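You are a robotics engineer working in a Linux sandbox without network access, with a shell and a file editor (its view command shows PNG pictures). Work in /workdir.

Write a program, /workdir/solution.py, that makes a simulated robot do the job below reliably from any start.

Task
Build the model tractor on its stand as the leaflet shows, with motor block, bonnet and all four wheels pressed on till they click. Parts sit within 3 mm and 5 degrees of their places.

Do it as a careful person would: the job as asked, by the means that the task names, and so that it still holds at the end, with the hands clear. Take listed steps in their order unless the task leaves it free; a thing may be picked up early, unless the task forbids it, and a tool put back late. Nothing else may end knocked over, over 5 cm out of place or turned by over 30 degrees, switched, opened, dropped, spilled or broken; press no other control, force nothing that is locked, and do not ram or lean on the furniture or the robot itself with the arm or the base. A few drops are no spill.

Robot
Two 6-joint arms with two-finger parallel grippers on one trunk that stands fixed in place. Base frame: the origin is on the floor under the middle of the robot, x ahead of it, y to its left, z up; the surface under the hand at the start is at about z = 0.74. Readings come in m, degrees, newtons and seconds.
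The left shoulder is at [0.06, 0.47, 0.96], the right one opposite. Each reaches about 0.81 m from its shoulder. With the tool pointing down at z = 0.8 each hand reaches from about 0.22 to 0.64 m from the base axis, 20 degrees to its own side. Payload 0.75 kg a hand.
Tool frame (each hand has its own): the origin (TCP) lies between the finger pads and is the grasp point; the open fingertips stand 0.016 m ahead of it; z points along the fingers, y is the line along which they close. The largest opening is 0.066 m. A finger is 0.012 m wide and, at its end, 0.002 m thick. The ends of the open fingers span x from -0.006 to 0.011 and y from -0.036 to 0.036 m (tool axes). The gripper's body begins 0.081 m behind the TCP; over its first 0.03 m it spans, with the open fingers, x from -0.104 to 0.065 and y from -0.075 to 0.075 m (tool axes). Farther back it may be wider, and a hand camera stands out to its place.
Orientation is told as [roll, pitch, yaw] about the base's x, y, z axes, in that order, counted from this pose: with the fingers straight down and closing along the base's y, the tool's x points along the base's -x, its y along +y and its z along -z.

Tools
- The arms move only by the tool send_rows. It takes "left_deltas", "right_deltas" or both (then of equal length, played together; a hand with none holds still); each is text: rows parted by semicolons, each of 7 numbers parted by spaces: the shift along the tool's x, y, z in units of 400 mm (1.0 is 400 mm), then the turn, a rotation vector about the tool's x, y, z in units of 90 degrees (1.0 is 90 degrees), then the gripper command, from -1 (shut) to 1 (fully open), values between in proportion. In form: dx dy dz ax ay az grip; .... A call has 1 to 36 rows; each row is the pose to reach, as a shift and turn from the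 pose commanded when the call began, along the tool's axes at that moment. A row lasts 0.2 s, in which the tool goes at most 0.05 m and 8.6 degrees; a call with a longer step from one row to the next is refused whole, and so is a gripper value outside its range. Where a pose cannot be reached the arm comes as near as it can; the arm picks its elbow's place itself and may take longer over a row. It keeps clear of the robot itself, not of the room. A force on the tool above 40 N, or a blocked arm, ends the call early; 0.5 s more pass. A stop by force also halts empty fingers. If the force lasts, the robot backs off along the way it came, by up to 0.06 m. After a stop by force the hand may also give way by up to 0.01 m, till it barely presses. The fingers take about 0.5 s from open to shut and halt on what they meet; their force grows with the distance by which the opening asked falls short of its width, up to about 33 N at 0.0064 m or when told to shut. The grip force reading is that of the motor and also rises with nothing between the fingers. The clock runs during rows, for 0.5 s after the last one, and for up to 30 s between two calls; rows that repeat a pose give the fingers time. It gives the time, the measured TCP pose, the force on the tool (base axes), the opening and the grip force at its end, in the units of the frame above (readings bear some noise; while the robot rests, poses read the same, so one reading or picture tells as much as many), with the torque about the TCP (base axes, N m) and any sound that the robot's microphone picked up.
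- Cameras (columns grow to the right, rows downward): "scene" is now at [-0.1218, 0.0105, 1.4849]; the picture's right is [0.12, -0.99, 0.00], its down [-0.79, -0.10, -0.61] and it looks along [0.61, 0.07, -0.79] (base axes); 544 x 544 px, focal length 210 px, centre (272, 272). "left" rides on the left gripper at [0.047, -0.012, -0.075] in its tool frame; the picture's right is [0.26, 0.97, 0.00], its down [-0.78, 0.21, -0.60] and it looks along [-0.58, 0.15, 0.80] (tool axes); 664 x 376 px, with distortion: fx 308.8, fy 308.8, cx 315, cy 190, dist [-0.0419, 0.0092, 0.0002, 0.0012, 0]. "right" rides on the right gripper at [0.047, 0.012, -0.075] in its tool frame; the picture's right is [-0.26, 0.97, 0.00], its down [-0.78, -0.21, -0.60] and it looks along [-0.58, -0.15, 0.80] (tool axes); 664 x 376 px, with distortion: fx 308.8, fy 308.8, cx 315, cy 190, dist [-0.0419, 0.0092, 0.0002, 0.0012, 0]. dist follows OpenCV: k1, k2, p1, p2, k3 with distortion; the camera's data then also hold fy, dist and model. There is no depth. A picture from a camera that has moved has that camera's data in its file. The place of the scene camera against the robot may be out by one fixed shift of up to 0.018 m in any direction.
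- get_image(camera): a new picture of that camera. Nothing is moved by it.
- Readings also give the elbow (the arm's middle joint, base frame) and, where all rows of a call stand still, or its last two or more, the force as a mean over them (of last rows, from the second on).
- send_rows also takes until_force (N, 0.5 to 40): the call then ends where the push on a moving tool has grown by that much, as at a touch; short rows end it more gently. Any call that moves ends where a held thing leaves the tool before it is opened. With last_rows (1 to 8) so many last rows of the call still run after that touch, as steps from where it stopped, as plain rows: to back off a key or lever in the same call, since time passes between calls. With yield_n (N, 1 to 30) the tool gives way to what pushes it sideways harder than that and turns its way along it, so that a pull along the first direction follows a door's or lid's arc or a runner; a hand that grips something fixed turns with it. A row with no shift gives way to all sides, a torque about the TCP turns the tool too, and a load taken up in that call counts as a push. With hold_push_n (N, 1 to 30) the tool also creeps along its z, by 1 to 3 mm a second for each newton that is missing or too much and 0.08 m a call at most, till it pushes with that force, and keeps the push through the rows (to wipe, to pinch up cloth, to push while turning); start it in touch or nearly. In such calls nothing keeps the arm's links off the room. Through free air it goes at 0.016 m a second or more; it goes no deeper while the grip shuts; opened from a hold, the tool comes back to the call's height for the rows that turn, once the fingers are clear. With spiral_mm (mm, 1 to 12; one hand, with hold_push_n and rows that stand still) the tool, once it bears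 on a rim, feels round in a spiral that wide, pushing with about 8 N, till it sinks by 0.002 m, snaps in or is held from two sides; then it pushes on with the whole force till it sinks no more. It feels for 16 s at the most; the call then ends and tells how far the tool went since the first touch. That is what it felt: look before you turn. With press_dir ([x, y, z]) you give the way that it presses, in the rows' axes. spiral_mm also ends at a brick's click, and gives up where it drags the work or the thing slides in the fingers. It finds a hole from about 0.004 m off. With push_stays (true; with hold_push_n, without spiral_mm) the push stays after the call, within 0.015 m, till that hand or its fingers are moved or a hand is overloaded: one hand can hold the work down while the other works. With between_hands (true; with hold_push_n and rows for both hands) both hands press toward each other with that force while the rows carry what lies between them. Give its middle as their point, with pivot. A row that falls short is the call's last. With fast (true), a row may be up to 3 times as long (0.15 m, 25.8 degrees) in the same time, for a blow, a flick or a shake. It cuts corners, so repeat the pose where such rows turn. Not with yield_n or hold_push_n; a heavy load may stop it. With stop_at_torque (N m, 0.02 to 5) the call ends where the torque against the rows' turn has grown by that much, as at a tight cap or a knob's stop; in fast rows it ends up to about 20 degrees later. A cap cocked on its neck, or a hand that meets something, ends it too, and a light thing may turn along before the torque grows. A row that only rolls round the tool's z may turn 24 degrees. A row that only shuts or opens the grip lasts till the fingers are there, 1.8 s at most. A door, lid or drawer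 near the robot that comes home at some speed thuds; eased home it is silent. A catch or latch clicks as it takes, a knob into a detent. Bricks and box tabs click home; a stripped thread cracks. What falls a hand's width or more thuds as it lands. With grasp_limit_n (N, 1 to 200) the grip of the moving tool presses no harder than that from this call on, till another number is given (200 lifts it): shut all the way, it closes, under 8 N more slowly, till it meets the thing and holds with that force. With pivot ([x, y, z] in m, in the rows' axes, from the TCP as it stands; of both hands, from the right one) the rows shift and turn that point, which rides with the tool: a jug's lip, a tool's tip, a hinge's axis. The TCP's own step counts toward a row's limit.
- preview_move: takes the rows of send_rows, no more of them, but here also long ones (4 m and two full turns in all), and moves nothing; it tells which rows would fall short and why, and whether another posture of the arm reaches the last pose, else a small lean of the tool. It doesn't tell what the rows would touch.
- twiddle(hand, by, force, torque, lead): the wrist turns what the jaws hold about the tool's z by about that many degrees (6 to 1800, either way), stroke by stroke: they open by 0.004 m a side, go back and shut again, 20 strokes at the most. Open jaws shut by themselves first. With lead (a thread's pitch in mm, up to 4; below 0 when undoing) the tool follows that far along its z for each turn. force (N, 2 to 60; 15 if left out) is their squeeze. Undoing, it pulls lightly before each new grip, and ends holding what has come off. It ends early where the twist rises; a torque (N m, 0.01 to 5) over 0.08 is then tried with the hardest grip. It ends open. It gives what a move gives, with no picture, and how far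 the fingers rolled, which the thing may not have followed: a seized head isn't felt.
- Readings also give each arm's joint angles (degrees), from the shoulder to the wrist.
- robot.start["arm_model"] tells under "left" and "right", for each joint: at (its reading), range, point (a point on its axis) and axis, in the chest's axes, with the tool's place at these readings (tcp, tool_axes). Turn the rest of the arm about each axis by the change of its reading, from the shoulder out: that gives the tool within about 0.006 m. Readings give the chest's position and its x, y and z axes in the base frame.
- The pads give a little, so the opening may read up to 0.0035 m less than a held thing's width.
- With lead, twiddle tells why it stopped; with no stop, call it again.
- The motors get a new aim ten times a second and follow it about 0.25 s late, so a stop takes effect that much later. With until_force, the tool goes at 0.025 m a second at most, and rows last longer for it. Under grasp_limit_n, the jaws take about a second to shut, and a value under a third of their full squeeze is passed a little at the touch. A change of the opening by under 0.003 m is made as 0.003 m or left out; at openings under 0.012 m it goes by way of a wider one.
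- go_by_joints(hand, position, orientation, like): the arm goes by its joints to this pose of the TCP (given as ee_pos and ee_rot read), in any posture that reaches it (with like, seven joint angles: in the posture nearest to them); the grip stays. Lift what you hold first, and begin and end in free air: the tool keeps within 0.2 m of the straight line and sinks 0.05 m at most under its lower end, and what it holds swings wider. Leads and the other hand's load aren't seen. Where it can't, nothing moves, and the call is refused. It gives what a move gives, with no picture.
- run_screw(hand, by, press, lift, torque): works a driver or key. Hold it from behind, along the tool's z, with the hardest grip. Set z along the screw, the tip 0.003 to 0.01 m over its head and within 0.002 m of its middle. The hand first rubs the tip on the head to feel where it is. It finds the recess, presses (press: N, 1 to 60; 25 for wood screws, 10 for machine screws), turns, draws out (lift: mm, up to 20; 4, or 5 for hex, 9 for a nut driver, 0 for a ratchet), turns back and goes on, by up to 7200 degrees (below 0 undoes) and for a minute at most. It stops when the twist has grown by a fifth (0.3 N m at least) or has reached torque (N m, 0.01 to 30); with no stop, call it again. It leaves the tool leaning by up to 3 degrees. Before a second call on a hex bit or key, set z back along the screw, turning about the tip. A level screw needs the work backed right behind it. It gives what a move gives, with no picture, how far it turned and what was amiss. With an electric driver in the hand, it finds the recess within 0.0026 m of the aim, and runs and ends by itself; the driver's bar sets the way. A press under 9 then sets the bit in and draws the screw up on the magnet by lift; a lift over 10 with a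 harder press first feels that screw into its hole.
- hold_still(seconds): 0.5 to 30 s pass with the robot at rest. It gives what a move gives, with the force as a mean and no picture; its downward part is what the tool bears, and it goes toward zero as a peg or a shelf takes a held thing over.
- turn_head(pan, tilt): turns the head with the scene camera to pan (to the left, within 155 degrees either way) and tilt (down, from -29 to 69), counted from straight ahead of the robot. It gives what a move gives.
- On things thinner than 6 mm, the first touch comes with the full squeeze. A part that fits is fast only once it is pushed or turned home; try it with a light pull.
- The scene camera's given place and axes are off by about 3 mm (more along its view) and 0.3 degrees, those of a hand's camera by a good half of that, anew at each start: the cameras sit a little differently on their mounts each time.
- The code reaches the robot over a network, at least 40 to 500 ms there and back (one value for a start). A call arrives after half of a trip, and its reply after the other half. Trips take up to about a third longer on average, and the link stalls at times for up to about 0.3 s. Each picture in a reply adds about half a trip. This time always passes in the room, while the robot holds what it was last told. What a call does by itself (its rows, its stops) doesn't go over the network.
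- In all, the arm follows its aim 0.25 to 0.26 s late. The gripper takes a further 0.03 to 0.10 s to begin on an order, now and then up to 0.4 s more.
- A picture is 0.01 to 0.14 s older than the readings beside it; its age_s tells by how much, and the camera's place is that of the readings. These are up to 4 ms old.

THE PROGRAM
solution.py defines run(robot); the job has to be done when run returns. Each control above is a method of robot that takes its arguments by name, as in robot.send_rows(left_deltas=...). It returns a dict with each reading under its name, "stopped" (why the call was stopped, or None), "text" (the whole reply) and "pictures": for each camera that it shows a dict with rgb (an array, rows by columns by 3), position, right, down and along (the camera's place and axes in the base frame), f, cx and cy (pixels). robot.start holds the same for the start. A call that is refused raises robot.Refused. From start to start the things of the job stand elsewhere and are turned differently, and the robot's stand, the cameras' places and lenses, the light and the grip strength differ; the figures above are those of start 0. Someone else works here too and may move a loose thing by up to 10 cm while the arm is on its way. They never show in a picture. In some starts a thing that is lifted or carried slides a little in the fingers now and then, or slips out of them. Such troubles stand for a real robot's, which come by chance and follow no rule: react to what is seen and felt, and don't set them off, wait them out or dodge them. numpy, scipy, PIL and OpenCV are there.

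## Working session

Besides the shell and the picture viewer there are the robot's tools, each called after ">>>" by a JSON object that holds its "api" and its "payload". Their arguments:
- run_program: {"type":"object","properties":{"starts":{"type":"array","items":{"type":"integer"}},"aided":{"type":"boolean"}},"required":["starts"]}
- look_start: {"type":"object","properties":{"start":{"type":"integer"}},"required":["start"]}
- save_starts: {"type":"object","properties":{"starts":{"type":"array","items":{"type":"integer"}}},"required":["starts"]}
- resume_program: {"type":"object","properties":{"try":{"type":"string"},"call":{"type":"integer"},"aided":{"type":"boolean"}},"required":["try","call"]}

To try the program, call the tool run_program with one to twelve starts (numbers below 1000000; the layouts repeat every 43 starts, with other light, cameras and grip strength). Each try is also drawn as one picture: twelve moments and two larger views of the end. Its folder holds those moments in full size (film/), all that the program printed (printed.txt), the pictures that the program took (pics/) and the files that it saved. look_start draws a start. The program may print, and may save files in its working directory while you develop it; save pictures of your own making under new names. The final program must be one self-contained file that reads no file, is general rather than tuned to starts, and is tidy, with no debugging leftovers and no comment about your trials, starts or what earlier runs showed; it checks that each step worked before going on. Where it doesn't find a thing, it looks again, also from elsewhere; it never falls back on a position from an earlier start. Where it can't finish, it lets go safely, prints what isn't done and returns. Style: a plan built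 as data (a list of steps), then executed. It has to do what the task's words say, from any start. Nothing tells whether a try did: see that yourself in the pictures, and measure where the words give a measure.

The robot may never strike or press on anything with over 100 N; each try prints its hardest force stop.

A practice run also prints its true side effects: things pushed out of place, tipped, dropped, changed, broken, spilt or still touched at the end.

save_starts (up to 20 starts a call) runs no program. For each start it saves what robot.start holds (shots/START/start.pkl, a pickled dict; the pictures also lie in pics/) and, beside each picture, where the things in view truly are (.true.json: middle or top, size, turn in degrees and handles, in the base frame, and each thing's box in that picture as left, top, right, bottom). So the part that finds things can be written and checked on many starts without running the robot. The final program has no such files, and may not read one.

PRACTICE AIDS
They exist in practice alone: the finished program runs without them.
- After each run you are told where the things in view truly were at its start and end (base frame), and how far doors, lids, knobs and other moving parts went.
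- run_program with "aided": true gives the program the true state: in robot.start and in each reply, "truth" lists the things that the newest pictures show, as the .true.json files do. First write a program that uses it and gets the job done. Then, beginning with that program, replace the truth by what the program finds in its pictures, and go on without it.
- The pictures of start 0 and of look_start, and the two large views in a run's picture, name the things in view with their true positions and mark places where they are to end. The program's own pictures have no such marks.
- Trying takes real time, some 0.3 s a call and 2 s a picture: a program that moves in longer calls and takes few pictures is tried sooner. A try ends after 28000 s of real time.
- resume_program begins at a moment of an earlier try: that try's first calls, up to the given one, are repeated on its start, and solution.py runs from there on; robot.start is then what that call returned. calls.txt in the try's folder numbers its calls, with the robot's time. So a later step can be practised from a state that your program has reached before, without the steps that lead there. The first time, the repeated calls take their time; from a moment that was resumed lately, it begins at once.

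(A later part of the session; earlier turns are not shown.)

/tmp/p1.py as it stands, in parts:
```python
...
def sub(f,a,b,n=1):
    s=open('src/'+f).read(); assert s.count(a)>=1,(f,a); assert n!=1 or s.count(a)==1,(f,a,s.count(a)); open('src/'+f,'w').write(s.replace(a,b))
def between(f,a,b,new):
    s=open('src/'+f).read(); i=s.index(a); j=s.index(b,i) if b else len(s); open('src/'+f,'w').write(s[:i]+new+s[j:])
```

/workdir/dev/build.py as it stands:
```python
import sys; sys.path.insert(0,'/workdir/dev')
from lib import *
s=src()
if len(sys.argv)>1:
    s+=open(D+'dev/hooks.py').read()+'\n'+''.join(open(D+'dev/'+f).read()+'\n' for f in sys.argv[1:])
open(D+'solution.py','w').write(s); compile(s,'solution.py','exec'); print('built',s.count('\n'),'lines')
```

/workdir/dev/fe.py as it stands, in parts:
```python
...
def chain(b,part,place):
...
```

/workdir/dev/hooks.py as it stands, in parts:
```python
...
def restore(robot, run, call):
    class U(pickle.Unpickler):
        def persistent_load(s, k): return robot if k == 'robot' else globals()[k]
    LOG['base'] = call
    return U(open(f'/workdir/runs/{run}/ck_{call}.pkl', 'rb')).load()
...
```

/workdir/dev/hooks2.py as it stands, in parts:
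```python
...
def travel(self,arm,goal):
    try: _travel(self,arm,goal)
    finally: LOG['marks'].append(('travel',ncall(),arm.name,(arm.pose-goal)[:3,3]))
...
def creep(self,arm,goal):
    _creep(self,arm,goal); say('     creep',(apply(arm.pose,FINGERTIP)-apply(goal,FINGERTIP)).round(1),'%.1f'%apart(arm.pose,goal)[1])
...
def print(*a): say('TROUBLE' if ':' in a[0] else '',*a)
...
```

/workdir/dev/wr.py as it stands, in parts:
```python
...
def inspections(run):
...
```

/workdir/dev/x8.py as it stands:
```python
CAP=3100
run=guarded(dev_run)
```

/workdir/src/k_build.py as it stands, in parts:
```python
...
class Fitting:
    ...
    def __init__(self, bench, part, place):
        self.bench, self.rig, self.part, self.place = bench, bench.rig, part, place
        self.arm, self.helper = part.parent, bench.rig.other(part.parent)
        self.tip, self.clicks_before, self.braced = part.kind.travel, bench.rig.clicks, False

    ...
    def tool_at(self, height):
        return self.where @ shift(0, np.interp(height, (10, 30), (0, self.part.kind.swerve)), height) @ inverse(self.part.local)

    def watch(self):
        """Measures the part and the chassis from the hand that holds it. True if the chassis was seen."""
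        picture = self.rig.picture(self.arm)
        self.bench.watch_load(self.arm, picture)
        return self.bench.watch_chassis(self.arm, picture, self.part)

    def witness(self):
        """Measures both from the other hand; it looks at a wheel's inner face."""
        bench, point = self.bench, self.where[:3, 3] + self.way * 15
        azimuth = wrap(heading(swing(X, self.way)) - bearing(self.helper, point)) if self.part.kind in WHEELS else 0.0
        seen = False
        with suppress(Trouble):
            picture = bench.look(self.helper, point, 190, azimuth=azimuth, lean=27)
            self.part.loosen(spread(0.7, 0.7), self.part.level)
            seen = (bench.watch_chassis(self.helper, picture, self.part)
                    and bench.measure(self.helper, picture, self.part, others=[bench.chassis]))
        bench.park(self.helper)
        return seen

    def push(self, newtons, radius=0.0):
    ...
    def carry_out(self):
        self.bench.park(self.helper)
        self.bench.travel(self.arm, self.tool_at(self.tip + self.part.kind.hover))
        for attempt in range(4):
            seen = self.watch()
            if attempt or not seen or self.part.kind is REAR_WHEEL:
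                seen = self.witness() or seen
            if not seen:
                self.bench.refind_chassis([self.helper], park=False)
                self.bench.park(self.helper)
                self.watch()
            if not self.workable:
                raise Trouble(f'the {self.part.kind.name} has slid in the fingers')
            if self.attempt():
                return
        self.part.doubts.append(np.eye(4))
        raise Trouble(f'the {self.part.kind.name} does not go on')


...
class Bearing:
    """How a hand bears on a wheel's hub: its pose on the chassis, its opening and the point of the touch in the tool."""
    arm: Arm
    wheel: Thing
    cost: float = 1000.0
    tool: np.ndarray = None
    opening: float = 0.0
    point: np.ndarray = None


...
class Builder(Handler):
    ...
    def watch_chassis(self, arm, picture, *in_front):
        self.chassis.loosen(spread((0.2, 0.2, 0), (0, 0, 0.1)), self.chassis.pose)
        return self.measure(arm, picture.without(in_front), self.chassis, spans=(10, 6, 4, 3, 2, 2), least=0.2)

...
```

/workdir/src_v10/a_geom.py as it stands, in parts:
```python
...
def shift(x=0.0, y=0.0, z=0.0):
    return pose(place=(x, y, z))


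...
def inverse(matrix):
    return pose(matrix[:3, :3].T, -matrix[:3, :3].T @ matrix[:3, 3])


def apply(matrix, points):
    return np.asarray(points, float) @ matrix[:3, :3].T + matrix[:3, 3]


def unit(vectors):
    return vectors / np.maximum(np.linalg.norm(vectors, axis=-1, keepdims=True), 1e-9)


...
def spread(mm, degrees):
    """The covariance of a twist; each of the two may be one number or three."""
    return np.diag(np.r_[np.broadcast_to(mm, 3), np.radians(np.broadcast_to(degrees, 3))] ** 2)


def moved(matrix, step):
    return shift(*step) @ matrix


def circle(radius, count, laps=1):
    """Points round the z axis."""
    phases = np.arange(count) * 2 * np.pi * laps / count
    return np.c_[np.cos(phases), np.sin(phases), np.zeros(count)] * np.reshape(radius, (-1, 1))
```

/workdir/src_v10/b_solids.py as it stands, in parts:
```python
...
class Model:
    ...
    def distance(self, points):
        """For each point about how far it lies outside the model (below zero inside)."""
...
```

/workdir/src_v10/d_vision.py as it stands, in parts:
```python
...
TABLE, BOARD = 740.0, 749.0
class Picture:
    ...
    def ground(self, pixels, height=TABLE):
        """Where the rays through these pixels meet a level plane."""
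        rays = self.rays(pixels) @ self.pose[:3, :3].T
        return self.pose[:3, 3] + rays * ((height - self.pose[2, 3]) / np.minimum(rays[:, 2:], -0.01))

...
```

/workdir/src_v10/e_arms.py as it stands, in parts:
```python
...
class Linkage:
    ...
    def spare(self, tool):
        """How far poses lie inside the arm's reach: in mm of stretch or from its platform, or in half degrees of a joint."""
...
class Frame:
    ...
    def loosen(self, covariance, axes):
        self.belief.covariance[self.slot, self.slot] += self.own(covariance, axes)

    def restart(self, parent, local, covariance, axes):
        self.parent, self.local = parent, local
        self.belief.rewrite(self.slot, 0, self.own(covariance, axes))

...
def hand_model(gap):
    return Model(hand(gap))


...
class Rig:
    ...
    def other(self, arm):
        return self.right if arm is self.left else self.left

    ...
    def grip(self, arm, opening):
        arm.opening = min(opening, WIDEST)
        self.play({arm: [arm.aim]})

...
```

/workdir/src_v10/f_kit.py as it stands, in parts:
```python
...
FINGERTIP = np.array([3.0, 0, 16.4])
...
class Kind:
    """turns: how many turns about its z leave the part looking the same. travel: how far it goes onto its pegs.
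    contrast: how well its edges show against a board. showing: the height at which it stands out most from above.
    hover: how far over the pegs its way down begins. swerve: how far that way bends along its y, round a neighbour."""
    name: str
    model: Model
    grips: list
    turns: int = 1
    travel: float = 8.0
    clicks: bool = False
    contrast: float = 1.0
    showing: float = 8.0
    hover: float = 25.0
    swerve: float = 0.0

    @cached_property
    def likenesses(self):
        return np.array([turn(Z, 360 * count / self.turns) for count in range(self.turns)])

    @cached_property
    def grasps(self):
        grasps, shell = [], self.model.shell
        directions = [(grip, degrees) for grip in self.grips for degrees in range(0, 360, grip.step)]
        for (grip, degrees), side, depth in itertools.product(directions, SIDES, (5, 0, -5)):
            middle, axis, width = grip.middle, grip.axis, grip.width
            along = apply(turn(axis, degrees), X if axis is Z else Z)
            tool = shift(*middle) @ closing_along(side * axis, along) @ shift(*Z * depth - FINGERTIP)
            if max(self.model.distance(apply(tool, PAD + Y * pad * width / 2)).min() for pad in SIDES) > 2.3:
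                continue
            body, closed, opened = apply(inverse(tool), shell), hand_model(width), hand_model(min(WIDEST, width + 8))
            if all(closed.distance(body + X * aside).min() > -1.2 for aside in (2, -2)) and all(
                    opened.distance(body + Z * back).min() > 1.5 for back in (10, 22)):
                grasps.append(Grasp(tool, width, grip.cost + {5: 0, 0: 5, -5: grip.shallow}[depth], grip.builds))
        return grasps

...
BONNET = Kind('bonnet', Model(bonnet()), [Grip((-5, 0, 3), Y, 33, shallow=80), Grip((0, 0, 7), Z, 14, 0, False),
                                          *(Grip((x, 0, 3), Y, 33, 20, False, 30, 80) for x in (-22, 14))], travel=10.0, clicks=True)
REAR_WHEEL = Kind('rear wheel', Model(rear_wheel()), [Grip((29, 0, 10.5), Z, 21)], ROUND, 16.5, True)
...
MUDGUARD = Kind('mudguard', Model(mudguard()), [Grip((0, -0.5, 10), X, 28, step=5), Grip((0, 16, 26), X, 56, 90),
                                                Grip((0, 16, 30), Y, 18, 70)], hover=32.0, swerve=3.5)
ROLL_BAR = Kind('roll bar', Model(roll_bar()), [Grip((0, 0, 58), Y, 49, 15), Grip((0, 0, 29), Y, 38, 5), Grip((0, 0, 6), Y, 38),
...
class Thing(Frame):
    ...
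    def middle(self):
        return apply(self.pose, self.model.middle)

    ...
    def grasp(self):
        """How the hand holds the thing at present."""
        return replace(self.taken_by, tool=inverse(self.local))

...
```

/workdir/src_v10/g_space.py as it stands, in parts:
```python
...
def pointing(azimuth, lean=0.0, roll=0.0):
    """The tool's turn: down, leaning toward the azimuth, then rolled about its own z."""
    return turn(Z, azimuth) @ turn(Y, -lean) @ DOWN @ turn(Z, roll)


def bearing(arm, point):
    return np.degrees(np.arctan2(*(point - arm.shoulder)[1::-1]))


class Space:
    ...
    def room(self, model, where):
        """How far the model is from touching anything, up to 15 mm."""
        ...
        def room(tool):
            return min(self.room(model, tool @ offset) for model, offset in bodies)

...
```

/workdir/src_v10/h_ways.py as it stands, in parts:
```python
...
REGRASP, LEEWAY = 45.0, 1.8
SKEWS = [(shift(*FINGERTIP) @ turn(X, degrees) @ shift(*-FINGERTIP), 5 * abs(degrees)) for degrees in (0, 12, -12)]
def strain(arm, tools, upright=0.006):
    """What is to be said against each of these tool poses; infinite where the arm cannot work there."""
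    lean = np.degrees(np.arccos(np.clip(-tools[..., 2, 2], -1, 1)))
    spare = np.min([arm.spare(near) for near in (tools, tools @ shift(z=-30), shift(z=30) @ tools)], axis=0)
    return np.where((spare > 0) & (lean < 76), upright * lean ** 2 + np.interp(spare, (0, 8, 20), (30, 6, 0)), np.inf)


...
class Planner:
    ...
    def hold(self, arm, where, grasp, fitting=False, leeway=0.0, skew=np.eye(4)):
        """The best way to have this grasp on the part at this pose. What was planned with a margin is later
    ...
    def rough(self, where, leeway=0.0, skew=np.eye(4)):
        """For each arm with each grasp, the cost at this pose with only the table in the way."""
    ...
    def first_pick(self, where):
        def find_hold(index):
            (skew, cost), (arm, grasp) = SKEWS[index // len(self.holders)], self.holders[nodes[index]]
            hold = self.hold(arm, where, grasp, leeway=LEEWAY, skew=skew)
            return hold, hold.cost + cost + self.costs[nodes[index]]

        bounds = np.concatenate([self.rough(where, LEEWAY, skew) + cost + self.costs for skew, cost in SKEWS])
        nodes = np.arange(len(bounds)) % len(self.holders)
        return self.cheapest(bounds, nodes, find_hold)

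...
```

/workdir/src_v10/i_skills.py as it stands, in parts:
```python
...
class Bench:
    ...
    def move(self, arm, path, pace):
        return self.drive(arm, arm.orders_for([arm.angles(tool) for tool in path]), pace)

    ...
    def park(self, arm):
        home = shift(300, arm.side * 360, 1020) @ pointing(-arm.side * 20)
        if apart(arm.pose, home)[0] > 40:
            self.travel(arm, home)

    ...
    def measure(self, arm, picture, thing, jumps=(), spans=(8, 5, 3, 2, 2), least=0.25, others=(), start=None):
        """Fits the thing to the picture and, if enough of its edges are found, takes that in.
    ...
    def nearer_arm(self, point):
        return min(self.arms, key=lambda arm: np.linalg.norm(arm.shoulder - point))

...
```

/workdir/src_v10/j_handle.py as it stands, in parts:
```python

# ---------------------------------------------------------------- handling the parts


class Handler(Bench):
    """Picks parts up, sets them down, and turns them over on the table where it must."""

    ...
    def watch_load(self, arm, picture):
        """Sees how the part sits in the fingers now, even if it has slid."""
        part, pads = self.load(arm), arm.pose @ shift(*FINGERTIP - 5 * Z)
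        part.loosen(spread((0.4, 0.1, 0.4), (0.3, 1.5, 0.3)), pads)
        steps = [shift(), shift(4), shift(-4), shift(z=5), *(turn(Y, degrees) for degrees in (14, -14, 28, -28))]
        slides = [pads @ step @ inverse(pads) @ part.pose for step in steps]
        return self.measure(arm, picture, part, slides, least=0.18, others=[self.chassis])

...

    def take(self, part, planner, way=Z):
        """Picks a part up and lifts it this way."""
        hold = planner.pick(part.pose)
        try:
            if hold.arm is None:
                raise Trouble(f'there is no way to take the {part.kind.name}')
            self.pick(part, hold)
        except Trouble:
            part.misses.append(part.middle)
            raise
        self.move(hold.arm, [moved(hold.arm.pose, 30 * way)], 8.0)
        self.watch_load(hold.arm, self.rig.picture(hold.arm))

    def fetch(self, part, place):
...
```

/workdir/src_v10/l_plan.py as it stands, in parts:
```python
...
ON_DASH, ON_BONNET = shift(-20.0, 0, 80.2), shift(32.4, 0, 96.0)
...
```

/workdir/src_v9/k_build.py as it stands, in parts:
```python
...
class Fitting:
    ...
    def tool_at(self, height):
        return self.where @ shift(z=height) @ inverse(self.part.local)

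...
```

```bash
cd /workdir; cat > /tmp/e30.py <<'E'
exec(open('/tmp/p1.py').read())
# mudguard
sub('f_kit.py',"    hover: how far over the pegs its way down begins. swerve: how far that way bends along its y, round a neighbour.\"\"\"","    hover: how far over the pegs its way down begins.\"\"\"")
sub('f_kit.py',"    swerve: float = 0.0\n","")
sub('f_kit.py',"hover=32.0, swerve=3.5)","hover=32.0)")
sub('k_build.py',"shift(0, np.interp(height, (10, 30), (0, self.part.kind.swerve)), height)","shift(z=height)")
# seen in the fingers
sub('k_build.py',"self.tip, self.clicks_before, self.braced = part.kind.travel, bench.rig.clicks, False","self.tip, self.clicks_before, self.braced, self.part_seen = part.kind.travel, bench.rig.clicks, False, False")
sub('k_build.py',"        self.bench.watch_load(self.arm, picture)\n        return self.bench.watch_chassis","        self.part_seen = self.bench.watch_load(self.arm, picture)\n        return self.bench.watch_chassis")
between('k_build.py',"            self.part.loosen(spread(0.7, 0.7), self.part.level)","        bench.park(self.helper)\n        return seen",
'''            self.part.loosen(spread(0.7, 0.7), self.part.level)
            depths = [self.part.pose @ shift(z=mm) for mm in (-6, 6)]
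            seen = (bench.watch_chassis(self.helper, picture, self.part)
                    and bench.measure(self.helper, picture, self.part, depths, others=[bench.chassis]))
            self.part_seen |= seen
''')
sub('k_build.py',"if attempt or not seen or self.part.kind is REAR_WHEEL:","if attempt or not (seen and self.part_seen) or self.part.kind is REAR_WHEEL:")
sub('k_build.py',"            if not self.workable:\n","            if not self.workable or (not self.part_seen and self.part.failures < 3):\n")
# no skew with a shallow hold
sub('f_kit.py',"    cost: float\n    builds: bool\n","    cost: float\n    builds: bool\n    deep: bool\n")
sub('f_kit.py',"[depth], grip.builds))","[depth], grip.builds, depth >= 0))")
sub('h_ways.py',"        bounds = np.concatenate([self.rough(where, LEEWAY, skew) + cost + self.costs for skew, cost in SKEWS])",
"        risks = np.array([1 if grasp.deep else 20 for _, grasp in self.holders])\n        bounds = np.concatenate([self.rough(where, LEEWAY, skew) + cost * risks + self.costs for skew, cost in SKEWS])")
E
sed -n 1,112p src/a_geom.py | grep -nE "^def |^[A-Z]" ; grep -n "def spare" -A16 src/e_arms.py; grep -n "def reaches" -A4 src/e_arms.py; grep -n "class Belief" -A95 src/e_arms.py; cat /tmp/p1.py; sed -n 1,200p dev/hooks.py | grep -n "def checkpoint" -A40
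```

```text
17:X, Y, Z = np.eye(3)
20:def pose(rotation=np.eye(3), place=(0, 0, 0)):
26:def shift(x=0.0, y=0.0, z=0.0):
30:def exp_rot(vector):
34:def log_rot(rotation):
38:def turn(axis, degrees):
42:def inverse(matrix):
46:def apply(matrix, points):
50:def unit(vectors):
54:def twist(vector):
59:def untwist(matrix):
63:def apart(a, b):
69:def squared_up(axes, place):
74:def swing(a, b):
82:def angle(a, b):
86:def heading(matrix):
90:def wrap(degrees):
94:def adjoint(matrix):
100:def spread(mm, degrees):
105:def moved(matrix, step):
109:def circle(radius, count, laps=1):
63:    def spare(self, tool):
64-        """How far poses lie inside the arm's reach: in mm of stretch or from its platform, or in half degrees of a joint."""
65-        angles, stretch = self.angles(tool), np.linalg.norm(self.wrist(tool), axis=-1)
66-        joints = (np.minimum(angles - self.lowest, self.highest - angles) - self.MARGINS).min(-1)
67-        joints = np.minimum(joints, angles[..., 4] - 0.2)
68-        x, z = (tool[..., row, :3] @ self.BULK.T + tool[..., row, 3:] for row in (0, 2))
69-        platform = np.maximum(x - 190, z - 900).min(-1)
70-        return np.min([stretch - 200, self.upper + self.fore - 9 - stretch, np.degrees(joints) * 2, platform], axis=0)
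71-
72-    def reaches(self, tool):
73-        return self.spare(tool) > 0
74-
75-
76-# ---------------------------------------------------------------- what the robot believes
77-
78-
79-class Belief:
72:    def reaches(self, tool):
73-        return self.spare(tool) > 0
74-
75-
76-# ---------------------------------------------------------------- what the robot believes
79:class Belief:
80-    """A Kalman filter over the arms' errors, the cameras' mounts and the poses of the things."""
81-    SIZE = 180
82-
83-    def __init__(self):
84-        self.members = []
85-        self.covariance = np.zeros((self.SIZE, self.SIZE))
86-
87-    def enrol(self, member, covariance):
88-        first = self.members[-1].slot.stop if self.members else 0
89-        member.belief, member.slot = self, slice(first, first + len(covariance))
90-        self.members.append(member)
91-        self.covariance[member.slot, member.slot] = covariance
92-
93-    def rewrite(self, slot, rows, noise):
94-        """Makes one member's error a linear function of all errors, plus fresh noise."""
95-        change = np.eye(self.SIZE)
96-        change[slot] = rows
97-        self.covariance = change @ self.covariance @ change.T
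98-        self.covariance[slot, slot] += noise
99-
100-    def relation(self, viewer, frame):
101-        """The pose of frame in viewer, its covariance and how it depends on all errors."""
102-        viewer_pose, viewer_rows = viewer.linearised() if viewer else (np.eye(4), np.zeros((6, self.SIZE)))
103-        frame_pose, frame_rows = frame.linearised()
104-        relative = inverse(viewer_pose) @ frame_pose
105-        rows = frame_rows - adjoint(inverse(relative)) @ viewer_rows
106-        return relative, rows @ self.covariance @ rows.T + spread(0.05, 0.03), rows
107-
108-    def absorb(self, viewer, frame, fit):
109-        """Takes in a fit that was made against the relation of these two."""
110-        expected, prior, rows = self.relation(viewer, frame)
111-        gain = self.covariance @ rows.T @ np.linalg.inv(prior)
112-        posterior = np.linalg.inv(np.linalg.inv(prior) + fit.information)
113-        self.covariance = self.covariance - gain @ (prior - posterior) @ gain.T
114-        self.covariance = (self.covariance + self.covariance.T) / 2
115-        corrections = gain @ untwist(inverse(expected) @ fit.in_camera)
116-        for member in self.members:
117-            member.correct(corrections[member.slot])
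118-
119-    def constrain(self, viewer, frame, jacobian, misses, spreads):
120-        """Takes in that some measures of the frame's pose in viewer should grow by misses."""
121-        expected, prior, _ = self.relation(viewer, frame)
122-        weighted = np.transpose(jacobian) / np.square(spreads)
123-        step = np.linalg.solve(np.linalg.inv(prior) + weighted @ jacobian, weighted @ misses)
124-        self.absorb(viewer, frame, Fit(expected @ twist(step), weighted @ jacobian, 1.0, 0))
125-
126-
127-class Frame:
128-    """An estimated pose that rides on a parent (an arm or another frame) or stands on the table."""
129-
130-    def __init__(self, belief, parent, local, covariance):
131-        self.parent, self.local = parent, local
132-        belief.enrol(self, covariance)
133-
134-    @property
135-    def pose(self):
136-        return self.parent.pose @ self.local if self.parent else self.local
137-
138-    def linearised(self):
139-        rows = np.zeros((6, Belief.SIZE))
140-        if self.parent:
141-            rows = adjoint(inverse(self.local)) @ self.parent.linearised()[1]
142-        rows[:, self.slot] += np.eye(6)
143-        return self.pose, rows
144-
145-    def correct(self, step):
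146-        self.local = self.local @ twist(step)
147-
148-    def own(self, covariance, axes):
149-        """A covariance that is given in other axes, in the frame's own."""
150-        carry = adjoint(inverse(self.pose) @ axes)
151-        return carry @ covariance @ carry.T
152-
153-    def loosen(self, covariance, axes):
154-        self.belief.covariance[self.slot, self.slot] += self.own(covariance, axes)
155-
156-    def restart(self, parent, local, covariance, axes):
157-        self.parent, self.local = parent, local
158-        self.belief.rewrite(self.slot, 0, self.own(covariance, axes))
159-
160-    def hand_to(self, parent):
161-        """The frame stays where it is and rides on another parent from now on."""
162-        where, rows = self.linearised()
163-        self.parent, self.local = parent, inverse(parent.pose) @ where if parent else where
164-        if parent:
165-            rows = rows - adjoint(inverse(self.local)) @ parent.linearised()[1]
166-        self.belief.rewrite(self.slot, rows, 0)
167-
168-
169-# ---------------------------------------------------------------- the robot
170-
171-WIDEST = 66.0
172-
173-
174-def read_tool(readings, name):
import re
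def sub(f,a,b,n=1):
    s=open('src/'+f).read(); assert s.count(a)>=1,(f,a); assert n!=1 or s.count(a)==1,(f,a,s.count(a)); open('src/'+f,'w').write(s.replace(a,b))
def between(f,a,b,new):
    s=open('src/'+f).read(); i=s.index(a); j=s.index(b,i) if b else len(s); open('src/'+f,'w').write(s[:i]+new+s[j:])
47:def checkpoint(state, tag):
48-    Pk(open(f'ck_{ncall()}.pkl', 'wb')).dump(state); say('CHECKPOINT', tag, ncall())
49-def restore(robot, run, call):
50-    class U(pickle.Unpickler):
51-        def persistent_load(s, k): return robot if k == 'robot' else globals()[k]
52-    LOG['base'] = call
53-    return U(open(f'/workdir/runs/{run}/ck_{call}.pkl', 'rb')).load()
54-def guarded(fn):
55-    def run(robot):
56-        t = time.time(); c = time.process_time()
57-        try: fn(Proxy(robot))
58-        except Exception: say(traceback.format_exc()); builtins.print('EXC', traceback.format_exc()[-80:])
59-        finally:
60-            pickle.dump(LOG, open('log.pkl', 'wb')); say('real', time.time() - t, 'cpu', time.process_time() - c)
61-    return run
```

```bash
cd /workdir; cat dev/sv.py | head -50; cat dev/fe.py | head -40; grep -n "class Model" -A60 src/b_solids.py | grep -E "def |\"\"\""; sed -n '/^class Arm/,/^class Rig/p' src/e_arms.py
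```

```text
# survey dataset helpers
exec(open('/workdir/dev/wr.py').read())
def survey_set(run):
    L=pics(run); n=None
    for l in open(rundir(run)+'/dev.txt'):
        if '< survey' in l: n=int(l.split('#')[1].split()[0]); break
    ps=[p for p in L if p['call']<=n]; ov=ps[-14:]
    ch=[p for p in ps if any(f[0]=='chassis' for f in p['fits'])][-1]; chassis=ch['pose2']@[f for f in ch['fits'] if f[0]=='chassis'][-1][1]
    truth={}
    for p in ps:
        for t in p['truth'] or []:
            k=NAMES.get(t['name']); c=np.array(t['centre'])*1000
            if k and k is not CHASSIS and not any(np.linalg.norm(c-x['c'])<25 for x in truth.setdefault(k,[])): truth[k].append(dict(t,c=c))
    P=[]
    for p in ov:
        q=mk(p); q.block(CHASSIS.model.without_plate,chassis); q.block(hand_model(round(p['other'][1])),p['other'][0]); q.call=p['call']; P.append(q)
    g=Ground()
    for q in P: g.add(q)
    return P,truth,g,chassis
RUNS=sorted(os.path.basename(d) for d in glob.glob(D+'runs/01[567]_start*') if os.path.exists(d+'/log.pkl'))
def restore(run,call):
    class U(pickle.Unpickler):
        def persistent_load(s,k): return None if k=='robot' else globals()[k]
        def find_class(s,m,n): return globals()[n] if n in globals() and not m.startswith(('numpy','scipy','builtins','copyreg','functools')) else super().find_class(m,n)
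    return U(open(D+f'runs/{run}/ck_{call}.pkl','rb')).load()
def blocked_set(run,skip=('grille','exhaust')):
    P,truth,g,ch=survey_set(run)
    b=restore(run,min(int(f.split('ck_')[1][:-4]) for f in glob.glob(D+f'runs/{run}/ck_*')))
    for part in b.parts:
        if part.found and part.kind.name not in skip:
            for q in P: q.block(part.kind.model,part.pose)
    return P,truth,g,b
def mosaic(P,h=BOARD+8):
    acc=np.zeros((*CELLS.shape[:2],3),np.float32); n=np.zeros(CELLS.shape[:2],np.float32)
    for q in P:
        px,sh=from_above(q,h); acc+=q.sample(px)/q.white*170*sh[...,None]; n+=sh
    return (acc/(n[...,None]+1e-3)).clip(0,255).astype(np.uint8)
def cached(run):
    ds,truth,front,floor,boards=pickle.load(open(f'/tmp/sv_{run}.pkl','rb')); P=[]
    for d in ds:
        q=Picture.__new__(Picture); q.__dict__.update(d); q.rgb=q.rgb.astype(np.float32); q.blocked=q.blocked.astype(np.float32); P.append(q)
    return P,{KINDS[k]:v for k,v in truth.items()},front,floor
def true_pose(kind,t): return kind.standing(turn(Z,t['yaw']-90),*t['c'][:2],t['c'][2]-kind.model.middle[2])
# planner feasibility from the checkpoints after the stand has been drawn
exec(open('/workdir/dev/sv.py').read())
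import time
def state(run):
    cks=[int(m.group(1)) for l in open(rundir(run)+'/dev.txt') if (m:=re.search(r'CHECKPOINT [01] (\d+)',l))]
    b0,b=restore(run,cks[0]),restore(run,cks[-1]); P,truth,g,ch=survey_set(run)
    seen=[]
    for i in inspections(run):
        mid=apply(i['where'],i['kind'].model.middle)
        if np.linalg.norm(mid-np.array(i['truth']['centre'])*1000)<12 and any(np.linalg.norm(mid-t['c'])<12 for t in truth.get(i['kind'],[])): seen.append(i)
    for kind in EASIEST_FIRST:
        for part,t in zip([p for p in b.parts if p.kind is kind],truth.get(kind,[])):
            old=[p.pose for p in b0.parts if p.kind is kind and p.found and np.linalg.norm(p.middle-t['c'])<12]
            ins=[i['where'] for i in seen if i['kind'] is kind and np.linalg.norm(apply(i['where'],kind.model.middle)-t['c'])<12]
            w=ins[0] if ins else true_pose(kind,t) if t['tilt']<3 and kind not in WHEELS else old[0] if old else None
            if w is None and kind is EXHAUST: w=kind.standing(turn(Z,t['yaw']-90)@turn(Y,90),*t['c'][:2],t['c'][2]-6.1)
            part.todo=w
    for part in b.parts:
        w=getattr(part,'todo',part.pose if part.found else None)
        part.found=w is not None
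        if part.found: part.restart(None,w,spread(1,1),w); part.model=part.kind.model
    now=b.chassis.local; b.chassis.local=b0.chassis.local; b.map_ground(P)
    if apart(now,b0.chassis.local)[0]>10: b.ground.clear(b.beyond_plate(b0.chassis.pose,CELLS)<8)
    b.chassis.local=now
    return b
def chain(b,part,place):
    out=[]; where=part.pose
    pl=b.planner(part,b.chassis.pose@place)
    for n in range(5):
        h=pl.pick(where)
        if h.arm is None: return out+['NONE']
        g=h.grasp; out.append('%.0f%s%.0f'%(h.cost,h.arm.name[0],g.cost))
        if pl.to_goal(h.arm,g,LEEWAY).arm: return out
        s=pl.stop(h.arm,g)
        if s.arm is None: return out+['NOSTOP']
        where=s.where
    return out+['LOOP']
if __name__=='__main__':
    runs=[r for r in sorted(os.path.basename(d) for d in glob.glob(D+'runs/'+ARGS[0]))]
    for run in runs[int(ARGS[1])::2]:
52-    """Solids made ready for ray casting and for finding their visible edges."""
54-    def __init__(self, solids):
92-    def cast(self, eye, rays, skip=None):
93-        """Depth, solid and surface normal where each unit ray first meets the model."""
class Arm(Linkage):
    """One arm as it truly stands: its base is a little off, and its joint angles are the read ones plus a fixed
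    offset and a wobble that changes with posture. Readings and commands count in the nominal linkage."""
    OFFSET = np.radians([1.0, 1.0, 1.0, 3.5, 3.5, 3.5])
    WOBBLE = np.radians([0.04, 0.08, 0.1, 0.18, 0.18, 0.18])
    BASE = np.r_[4.0, 2.5, 1.5, np.radians([0.3, 0.5, 0.1])]
    STIFFNESS = np.array([70.0, 260, 240, 50, 70, 9.5]) * 1000
    # By how much each joint trails its command: alone, and for each mm of the lever by which the hand weighs on it.
    DROOP = np.radians([[0, 0.23, -0.07, 0, 0, 0], [0, 0.0028, 0.00135, 0.007, 0.002, 0]])
    FRICTION = np.radians([[0.07, 0.09, 0.22, 0.13, 0.18, 0.16], [0, 0.0015, 0.0007, 0, 0, 0]])

    def __init__(self, name, start, belief):
        geometry = start['arm_model'][name], squared_up(start['chest axes'], np.array(start['chest position']) * 1000)
        super().__init__(*geometry)
        self.nominal, self.name, self.side = Linkage(*geometry), name, np.sign(self.shoulder[1])
        self.aim, self.aim_exact = read_tool(start, name), False
        self.read, self.gap = self.nominal.angles(self.aim), start[name + '_finger_gap'] * 1000
        self.errors, self.sense, self.trim = np.zeros((2, 6)), np.zeros(6), np.zeros(6)
        picture = Picture(start['pictures'][name])
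        self.opening, self.cast = WIDEST, picture.colour_cast()
        belief.enrol(self, np.diag(np.r_[self.OFFSET, self.WOBBLE, self.BASE] ** 2))
        self.mount = inverse(self.aim) @ picture.read_pose
        self.camera = Frame(belief, self, self.mount, spread(1.7, 0.18))

    @property
    def joints(self):
        return self.read + self.errors.sum(0)

    @property
    def pose(self):
        return self.tool(self.joints)

    def linearised(self):
        tool, jacobian = self.motion(self.joints)
        rows = np.zeros((6, Belief.SIZE))
        rows[:, self.slot] = np.c_[np.tile(np.kron(np.eye(2), tool[:3, :3].T) @ jacobian, 2), adjoint(inverse(tool) @ self.base)]
        return tool, rows

    def correct(self, step):
        self.errors += step[:12].reshape(2, 6)
        self.base = self.base @ twist(step[12:])

    def update(self, tool):
        """Takes in a new reading of the tool's pose."""
        read = self.nominal.angles(tool)
        kept = np.exp(-abs(read - self.read).sum())
        wobble = slice(self.slot.start + 6, self.slot.start + 12)
        self.belief.rewrite(wobble, np.eye(Belief.SIZE)[wobble] * kept, np.diag(self.WOBBLE ** 2) * (1 - kept ** 2))
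        self.errors[1] *= kept
        self.read = read

    def lag(self, joints):
        """How far the joints trail their commands in this posture, given the sense in which each last turned."""
        tool, jacobian = self.motion(joints)
        lever = jacobian[2] + np.cross(jacobian[3:].T, -120 * tool[:3, 2])[:, 2]
        return self.DROOP[0] + self.DROOP[1] * lever + self.sense * (self.FRICTION[0] + self.FRICTION[1] * abs(lever))

    def orders_for(self, path):
        """The joint angles to command for a path. A first order takes up the slack of joints that turn round."""
        orders = []
        for before, joints in zip([self.joints] + path, path):
            turning, lag = np.clip((joints - before) / 0.008, -1, 1), self.lag(before)
            self.sense = self.sense + abs(turning) * (np.sign(turning) - self.sense)
            slack = self.lag(before) - lag
            if not orders and abs(slack).max() > 0.005:
                orders.append(self.read + lag + self.trim + 0.8 * slack)
            orders.append(joints - self.errors.sum(0) + self.lag(joints) + self.trim)
        return orders

    def anchor(self):
        """Takes the present command as the one that holds the arm, free of contact, where it is."""
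        self.trim = self.nominal.angles(self.aim) - self.read - self.lag(self.joints)

    def point_motion(self, point):
        """How a point in the tool shifts, and how the tool turns, with each joint."""
        tool, jacobian = self.motion(self.joints)
        return jacobian[:3] + np.cross(jacobian[3:].T, tool[:3, :3] @ point).T, jacobian[3:]

    def sag(self, force, point):
        """How far the soft joints must be commanded beyond their place to push with this force at a point in the tool."""
        return self.point_motion(point)[0].T @ force / self.STIFFNESS

    def sway(self, step, point, way):
        """Steps of waist and wrist, which stick least, that shift a point in the tool across the way."""
        shifts, turns = self.point_motion(point)
        across = np.eye(3) - np.outer(way, way)
        system = np.vstack([across @ shifts, 0.3 * way @ shifts, 25 * turns, np.diag([10.0, 500, 500, 4, 4, 4])])
        return np.linalg.lstsq(system, np.r_[across @ step, np.zeros(10)], rcond=None)[0]

    def lose_aim(self, trailing=True):
        self.aim, self.aim_exact = self.nominal.tool(self.read + trailing * self.lag(self.joints)), False

    def rows(self, aims):
        steps = [untwist(inverse(self.aim) @ aim) / ([400] * 3 + [np.pi / 2] * 3) for aim in aims]
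        return '; '.join(' '.join(f'{value:.6f}' for value in (*step, self.opening / WIDEST * 2 - 1)) for step in steps)

    def aims_through(self, orders, pace):
        """Commanded poses, one a row, along a path in joint space; pace is the longest step in mm.
        A quick motion waits a row at each corner, so as not to cut it."""
        aims, before = [], self.nominal.angles(self.aim)
        for order in orders:
            samples = [self.nominal.tool(joints) for joints in np.linspace(before, order, 5)]
            mm, degrees = 4 * np.max([apart(a, b) for a, b in zip(samples, samples[1:])], axis=0)
            count = max(1, int(np.ceil(max(mm / pace, degrees / 7.5, abs(order - before).max() / 0.2))))
            aims += [self.nominal.tool(joints) for joints in np.linspace(before, order, count + 1)[1:]]
            aims += aims[-1:] * int(mm / count > 14)
            before = order
        return aims


class Rig:
```

```bash
cd /workdir; python3 /tmp/e30.py; python3 - <<'E'
import re,glob,collections,numpy as np
S=collections.defaultdict(list); other=[]
for d in sorted(glob.glob('runs/023_start*/dev.txt')+glob.glob('runs/019_start*/dev.txt')):
    for l in open(d):
        m=re.search(r'#(\d+) +< inspect True (.*?)@\[.*?\] tilt(\d+) yaw(-?\d+) TRUE\[(.*?)\] tilt(\d+)',l)
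        if m:
            e,t=int(m.group(3)),int(m.group(6)); off=[float(x) for x in m.group(5).split()]
            if np.hypot(*off[:2])>12: continue
            r=min((0,90,180),key=lambda r:abs(r-t))
            if t==r and abs(e-t)<20: S[m.group(2)].append(abs(e-t))
            elif 0<abs(t-r)<12: other.append((m.group(2),e,t))
for k,v in S.items(): print(k,len(v),np.bincount(v))
print(other)
E
```

```text
motor block 60 [27 28  4  1]
grille 29 [ 5 15  8  0  1]
dash 23 [10 10  3]
bonnet 32 [ 5 13  8  1  0  1  1  0  1  1  0  0  0  1]
rear wheel 42 [36  6]
front wheel 27 [20  7]
ballast 24 [1 4 8 9 1 1]
seat 20 [3 6 8 3]
mudguard 52 [16 29  6  1]
roll bar 22 [11 11]
steering wheel 20 [ 8 11  1]
air cleaner 21 [14  7]
exhaust 17 [ 0 13  4]
[('motor block', 91, 91), ('motor block', 80, 79), ('bonnet', 9, 10), ('air cleaner', 85, 81), ('air cleaner', 83, 81), ('air cleaner', 85, 81), ('seat', 81, 81), ('seat', 81, 81), ('dash', 85, 86), ('dash', 86, 86), ('bonnet', 9, 8), ('seat', 79, 81), ('seat', 80, 81), ('bonnet', 10, 9), ('bonnet', 11, 11), ('bonnet', 9, 8), ('exhaust', 85, 86), ('bonnet', 15, 10), ('air cleaner', 82, 81)]
```

```bash
cd /workdir; cat > /tmp/e31.py <<'E'
exec(open('/tmp/p1.py').read())
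sub('j_handle.py','''    def take(self, part, planner, way=Z):
''','''    def shoves(self, part):
        """Strokes that would shove a part into better reach or away from its neighbours: cost, first point and step."""
        space, arm = self.space(part), self.nearer_arm(part.middle)
        foot = np.r_[part.middle[:2], apply(part.pose, part.model.extremes)[:, 2].min()]
        for way, aside, height in itertools.product(circle(1, 12), (0, 0.6, -0.6), (6, 12)):
            line = foot + Z * height + np.cross(Z, way) * aside * part.model.reach + np.outer(np.arange(-60, 10, 2), way)
            after = part.middle + SHOVE * way
            cost = (abs(np.linalg.norm(after - arm.shoulder) - 500) + 5 * max(0, self.ground.front + 50 - after[0])
                    - 3 * space.room(part.model, moved(part.pose, SHOVE * way + Z * 10)) + height + 10 * abs(aside))
            for touch in line[part.model.distance(apply(inverse(part.pose), line)) < 2][:1]:
                yield cost, touch - 15 * way, (SHOVE + 15) * way

    def nudge(self, part):
        """Shoves a part that cannot be taken as it lies a little way with the shut fingertips."""
        arm, far = self.nearer_arm(part.middle), part.middle[0] + part.model.reach + 20
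        before, after, ways = self.space(None, far=far), self.space(part, far=far), []
        for (cost, point, step), lean, roll in itertools.product(self.shoves(part), (0, 15, 30, 45), range(0, 360, 90)):
            tool = shift(*point) @ pointing(bearing(arm, point), lean, roll) @ shift(*-FINGERTIP)
            ways.append((cost + strain(arm, np.array([tool, moved(tool, step)])).max(), tool, step))
        for cost, tool, step in sorted(ways, key=lambda way: way[0])[:300]:
            checks = (before, tool), (before, tool @ shift(z=-20)), (after, moved(tool, step / 2)), (after, moved(tool, step))
            if np.isfinite(cost) and all(space.room(hand_model(0), near) > 2 for space, near in checks):
                break
        else:
            return
        self.park(self.rig.other(arm))
        self.rig.grip(arm, 0)
        self.travel(arm, tool @ shift(z=-30))
        for back in (18, 8, 0):
            self.creep(arm, tool @ shift(z=-back))
        self.move(arm, [moved(tool, step)], 4.0)
        self.move(arm, [moved(tool, 0.8 * step) @ shift(z=-35)], 8.0)
        part.restart(None, moved(part.pose, SHOVE * unit(step)), spread(10, 10), part.level)

    def take(self, part, planner, way=Z):
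''')
sub('j_handle.py','''            part.misses.append(part.middle)
            raise
''','''            part.misses.append(part.middle)
            if hold.arm is None and part.failures and part.middle[2] < BOARD + 30:
                self.nudge(part)
            raise
''')
sub('j_handle.py','''handling the parts

''','''handling the parts

SHOVE = 25.0

''')
E
python3 /tmp/e31.py; python3 dev/build.py hooks2.py x8.py; cat > /tmp/t23.py <<'E'
import sys; sys.argv=['x']; __name__='x'; exec(open('/workdir/dev/fe.py').read())
run='023_start337'
b=restore(run,max(c for c in (int(f.split('ck_')[1][:-4]) for f in glob.glob(D+f'runs/{run}/ck_*')) if c<210))
part=[p for p in b.parts if p.kind is BONNET][0]
ins=[i for i in inspections(run) if i['kind'] is BONNET]
log=[]
b.park=lambda a:None; b.rig.grip=lambda a,o:None
b.travel=lambda a,t:print('  travel',a.name,apply(t,FINGERTIP).round(),t[:3,2].round(2),t[:3,1].round(1),'spare',a.spare(t).round())
b.creep=lambda a,t:None
b.move=lambda a,p,s:print('  move',apply(p[0],FINGERTIP).round())
for i in ins[:2]:
    part.restart(None,i['where'],spread(1,1),i['where'])
    for k in range(3):
        t=time.time(); c=chain(b,part,ON_BONNET); print(part.middle.round(),c,'%.1f'%(time.time()-t))
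        if c[-1]!='NONE': break
        t=time.time(); b.nudge(part); print('  nudge %.1f'%(time.time()-t))
E
export OMP_NUM_THREADS=1; python3 /tmp/t23.py
```

```text
built 3029 lines
[ 642. -273.  763.] ['99r5'] 7.0
[ 662. -267.  756.] ['NONE'] 3.4
  travel right [ 676. -320.  777.] [ 0.5  0.1 -0.9] [-0.2  1.   0. ] spare 36.0
  move [ 670. -282.  751.]
  move [ 657. -293.  781.]
  nudge 1.5
[ 649. -245.  756.] ['NONE'] 2.9
  travel right [ 662. -299.  777.] [ 0.5  0.1 -0.9] [-0.3  1.   0. ] spare 35.0
  move [ 676. -254.  751.]
  move [ 659. -267.  781.]
  nudge 1.6
[ 649. -220.  756.] ['NONE'] 3.4
  travel right [ 662. -274.  771.] [ 0.5  0.1 -0.9] [-0.3  1.   0. ] spare 35.0
  move [ 676. -229.  745.]
  move [ 660. -243.  775.]
  nudge 2.4
```

```bash
cd /workdir; cat > /tmp/e32.py <<'E'
exec(open('/tmp/p1.py').read())
sub('j_handle.py','''                yield cost, touch - 15 * way, (SHOVE + 15) * way
''','''                yield from ((cost + back / 4, touch - back * way, (SHOVE + 7) * way) for back in (9, 16, 23))
''')
sub('j_handle.py','[:300]','[:600]')
sub('j_handle.py',"cost = (abs(np.linalg.norm(after - arm.shoulder) - 500) +","cost = (2 * abs(np.linalg.norm(after - arm.shoulder) - 500) +")
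E
python3 /tmp/e32.py; python3 dev/build.py hooks2.py x8.py; export OMP_NUM_THREADS=1; python3 /tmp/t23.py
```

```text
built 3029 lines
[ 642. -273.  763.] ['99r5'] 6.2
[ 662. -267.  756.] ['NONE'] 4.1
  travel right [ 681. -253.  771.] [ 0.5  0.2 -0.9] [-0.3  0.9  0. ] spare 25.0
  move [ 668. -264.  745.]
  move [ 657. -266.  775.]
  nudge 5.1
[ 640. -280.  756.] ['NONE'] 4.6
  travel right [ 659. -331.  774.] [ 0.2  0.1 -1. ] [-0.9 -0.2 -0.3] spare 26.0
  move [ 667. -298.  745.]
  move [ 658. -306.  778.]
  nudge 8.3
[ 640. -255.  756.] ['NONE'] 3.5
  travel right [ 660. -307.  774.] [ 0.2  0.1 -1. ] [-0.9 -0.3 -0.3] spare 23.0
  move [ 667. -273.  745.]
  move [ 658. -281.  778.]
  nudge 6.8
```

```bash
cd /workdir; python3 dev/en.py 023 x | sed -E 's/mudguar#[^|]*\|?//g' | cut -c1-520; grep -E "TROUBLE" runs/023_start*/dev.txt | grep -vE "mudguard does not|337|335" | sed -E 's/runs.023_start//; s/.dev.txt://; s/TROUBLE//'; ls dev/x*.py; cat dev/x7.py dev/x6.py | head -50
```

```text
303 motor b#133L (-0,0,11)~(3,-1,8)X (0,-2,9) | bonnet#252R (-0,-1,11)~(10,2,9)X (0,-1,10) |  
305 rear wh#341L (-1,-0,15)X (-0,0,15)~(1,2,9) slide_onX1.3 2.1 8.7 (-1,0,15)~(3,-7,14)X (0,0,16)~(4,-2,16)X | ballast#637L (1,-0,7)X (2,1,8)~(-0,2,-2) | 
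317   air cle#756R (-1,-1,5) slide_onX 5.2 -6.3 1.9 (-1,-0,5) slide_onX-11.8  6.5  5.2 | exhaust#842R (1,-1,8)~(0,-15,-1)X (-2,0,2)
324  
326 bonnet#221R (1,-2,9)~(0,-0,7)X (-0,0,8) | front w#399L (0,0,9)~(-7,-2,1)X (-0,0,9)~(-4,-8,2)X (-2,-0,6) | 
328   roll ba#814R (4,-1,8)X (-1,-0,4) | steerin#857R (-3,-1,5)X (-2,-2,5)X (-8,-2,10) | exhaust#948R (0,3,1) NOSIT
330 seat#485L (-0,2,8)X (0,-1,0) | 
332 bonnet#258R (3,0,15)~(2,3,15)X (3,1,14)~(1,-2,10)X (2,-2,13)~(1,-2,10)X (2,2,15)X | bonnet#368R (0,1,9)~(-1,-2,9)X (1,0,9)~(-0,-3,10)X (2,-0,9)~(3,-1,10)X (-0,2,9)~(-0,3,9)X |   exhaust#936R (1,-1,9)X (-1,0,1)
333   air cle#780R (-0,-1,7)~(-0,-5,2) NOSIT
335   steerin#677R (5,5,5) NOSIT
337 steerin#663R (-2,-2,9)X (-1,-1,-0) | air cle#710R (2,-1,-5) slide_onX 5.5 -0.4 -14.9 (4,2,-3) slide_onX 9.4  3.4 -13.9 (2,2,2) NOSIT | air cle#762L (-2,-2,-1) slide_onX-4.6 -3. -7.8 (0,-3,2) slide_onX-2.5 -4.8 -4.3 (-2,-4,-2) slide_onX-4.7 -6.7 -9.3 (-1,-1,3) NOSIT | air cle#828L (-2,-4,-0) slide_onX-4.7 -7.1 -9.2 (1,-2,2) NOSIT | air cle#871L (-3,-2,-1) slide_onX-5.6 -0.7 -8.1 (-1,-1,5) slide_onX-4. -6.9 -7.2 (-2,-0,2) NOSIT | air cle#946L (0,-3,-2) NOSIT | air cle#976L (-1,-4,-0) slide_onX-2.2 -4.5 -2.  (-4,-
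341 rear wh#270L (2,-0,17)X (-0,0,14) | 
{'motor block': [13, 12, 12], 'grille': [12, 11, 12], 'dash': [12, 9, 12], 'bonnet': [21, 10, 11], 'rear wheel': [29, 23, 25], 'front wheel': [26, 24, 24], 'ballast': [13, 10, 12], 'seat': [13, 13, 12], 'mudguard': [57, 51, 24], 'roll bar': [13, 12, 12], 'steering wheel': [15, 15, 12], 'air cleaner': [35, 29, 35], 'exhaust': [14, 12, 12]}
303 539 #202  fit the dash: the dash is no longer where it was
3031398 #502  fit the ballast: the ballast slipped out of the fingers
3031711 #624  fit the right mudguard: the mudguard has slid in the fingers
305 509 #215  fit the bonnet: the bonnet is no longer where it was
3051159 #446  fit the right rear wheel: the rear wheel does not go on
3171902 #794  fit the air cleaner: the air cleaner has slid in the fingers
328 334 #150  fit the grille: the grille slipped out of the fingers
328 496 #217  fit the grille: the fingers did not close on the grille as they should
328 590 #259  fit the dash: the dash slipped out of the fingers
3282262 #970  fit the exhaust: the exhaust does not sit on its place
332 783 #345  fit the bonnet: the bonnet does not go on
3321028 #425  fit the bonnet: the bonnet does not go on
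333 419 #164  fit the grille: the grille slipped out of the fingers
3331570 #581  fit the left mudguard: the mudguard slipped out of the fingers
3332166 #801  fit the air cleaner: the air cleaner does not sit on its place
dev/x1.py
dev/x2.py
dev/x3.py
dev/x4.py
dev/x5.py
dev/x6.py
dev/x7.py
dev/x8.py
dev/x9.py
Builder.sightings=quick_sightings
ATTEMPTS=2
CAP=1150
START=int(os.path.basename(os.getcwd()).split('start')[1])
GROUPS={'W':(2,3,26,12,33),'L':(0,14,8),'T':(5,7,19),'F':(9,)}
STEPS={'W':[0,1,6,7,8,9,10,11,12,14],'L':[0,1,12,13,14,15,16,20],'T':[0,1,2,3,4,5,17,18,19],'F':[0]}
def some(robot,steps):
    b=Builder(robot,[s.details[0] for s in PLAN if s.action is Builder.fit]); bad=[]
    try:
        for i in steps:
            step=PLAN[i]; say('=====',i,step.name)
            if i==20: b.parts=[p for p in b.parts if p.place is not None]
            if not b.carry_out(step):
                bad.append(step.name); say('FAILED',step.name)
                if i<3: break
            checkpoint(b,str(i))
        b.withdraw()
    except TimeUp: bad.append('TIME UP')
    say('END',bad); builtins.print('END',bad); return b
def flat(b):
    part=[p for p in b.parts if p.kind is REAR_WHEEL][0]; b.locate(part)
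    pl=b.planner(part,b.chassis.pose@PLAN[6].details[1]); hold=pl.first_pick(part.pose); arm=hold.arm
    b.pick(part,hold); b.move(arm,[moved(arm.pose,Z*30)],8.)
    spots=[w for w,c in b.stops_for(part) if abs(w[2,2])>.9]; spots=[apply(w,part.model.middle)-Z*10.5 for w in spots]
    spot=min(spots,key=lambda s:abs(np.linalg.norm((s-arm.shoulder)[:2])-400)); say('spot',spot)
    az=bearing(arm,spot); tool=pointing(az,40,90); w=tool@part.local
    w=part.kind.standing(pose(w[:3,:3]),spot[0],spot[1],spot[2]); b.put(part,w)
    w=part.kind.standing(np.eye(4),*spot); part.restart(None,w,spread(10,10),w)
    helper=b.rig.other(arm)
    def trial(name,gap,lean,roll,tip,press):
        """tip: the middle between the fingertips (toward the robot, height)"""
        b.locate(part); b.park(helper); c=part.middle-Z*10.5; az=bearing(arm,c); out=-apply(turn(Z,az),X)
        say('TRIAL',name,brief(part)); arm.opening=gap
        goal=shift(*(c+out*tip[0]+Z*tip[1]))@pointing(az,lean,roll)@shift(*-FINGERTIP)
        b.travel(arm,moved(goal,Z*34) if lean<30 else goal@shift(z=-34)); b.measure(arm,b.rig.picture(arm),part)
        c=part.middle-Z*10.5; goal=shift(*(c+out*tip[0]+Z*tip[1]))@pointing(az,lean,roll)@shift(*-FINGERTIP)
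        for h in (26,20): b.creep(arm,moved(goal,Z*h) if lean<30 else goal@shift(z=6-h))
        b.move(arm,[moved(goal,-Z*press)],4.); say('  at',apply(inverse(goal)@arm.pose,FINGERTIP)-FINGERTIP); b.rig.picture(arm)
        b.rig.grip(arm,0); b.rig.picture(arm); b.move(arm,[moved(arm.pose,Z*30)],5.); b.rig.picture(arm); say('  lifted gap',arm.gap,truth_near(b.rig.robot,part))
        if arm.gap>5:
            b.move(arm,[moved(arm.pose,Z*30)],15.); b.rig.picture(arm); say('  higher gap',arm.gap,truth_near(b.rig.robot,part))
            b.move(arm,[moved(goal,Z*1)],6.)
        b.rig.grip(arm,min(66,gap+4)); b.move(arm,[moved(arm.pose,Z*40)],8.)
    for t in (('rim',40,12,90,(33,14),2),('rim0',40,0,90,(33,18),3),('chord',66,10,0,(34,3),0),('bevel',36,45,90,(26,12.5),1),('bevel2',46,35,90,(22,13),1)):
        try: trial(*t)
        except Trouble as e: say('TROUBLE',e)
def main(robot):
    g=next(k for k,v in GROUPS.items() if START in v); b=some(robot,STEPS[g])
    if g=='F': flat(b)
run=guarded(main)
```

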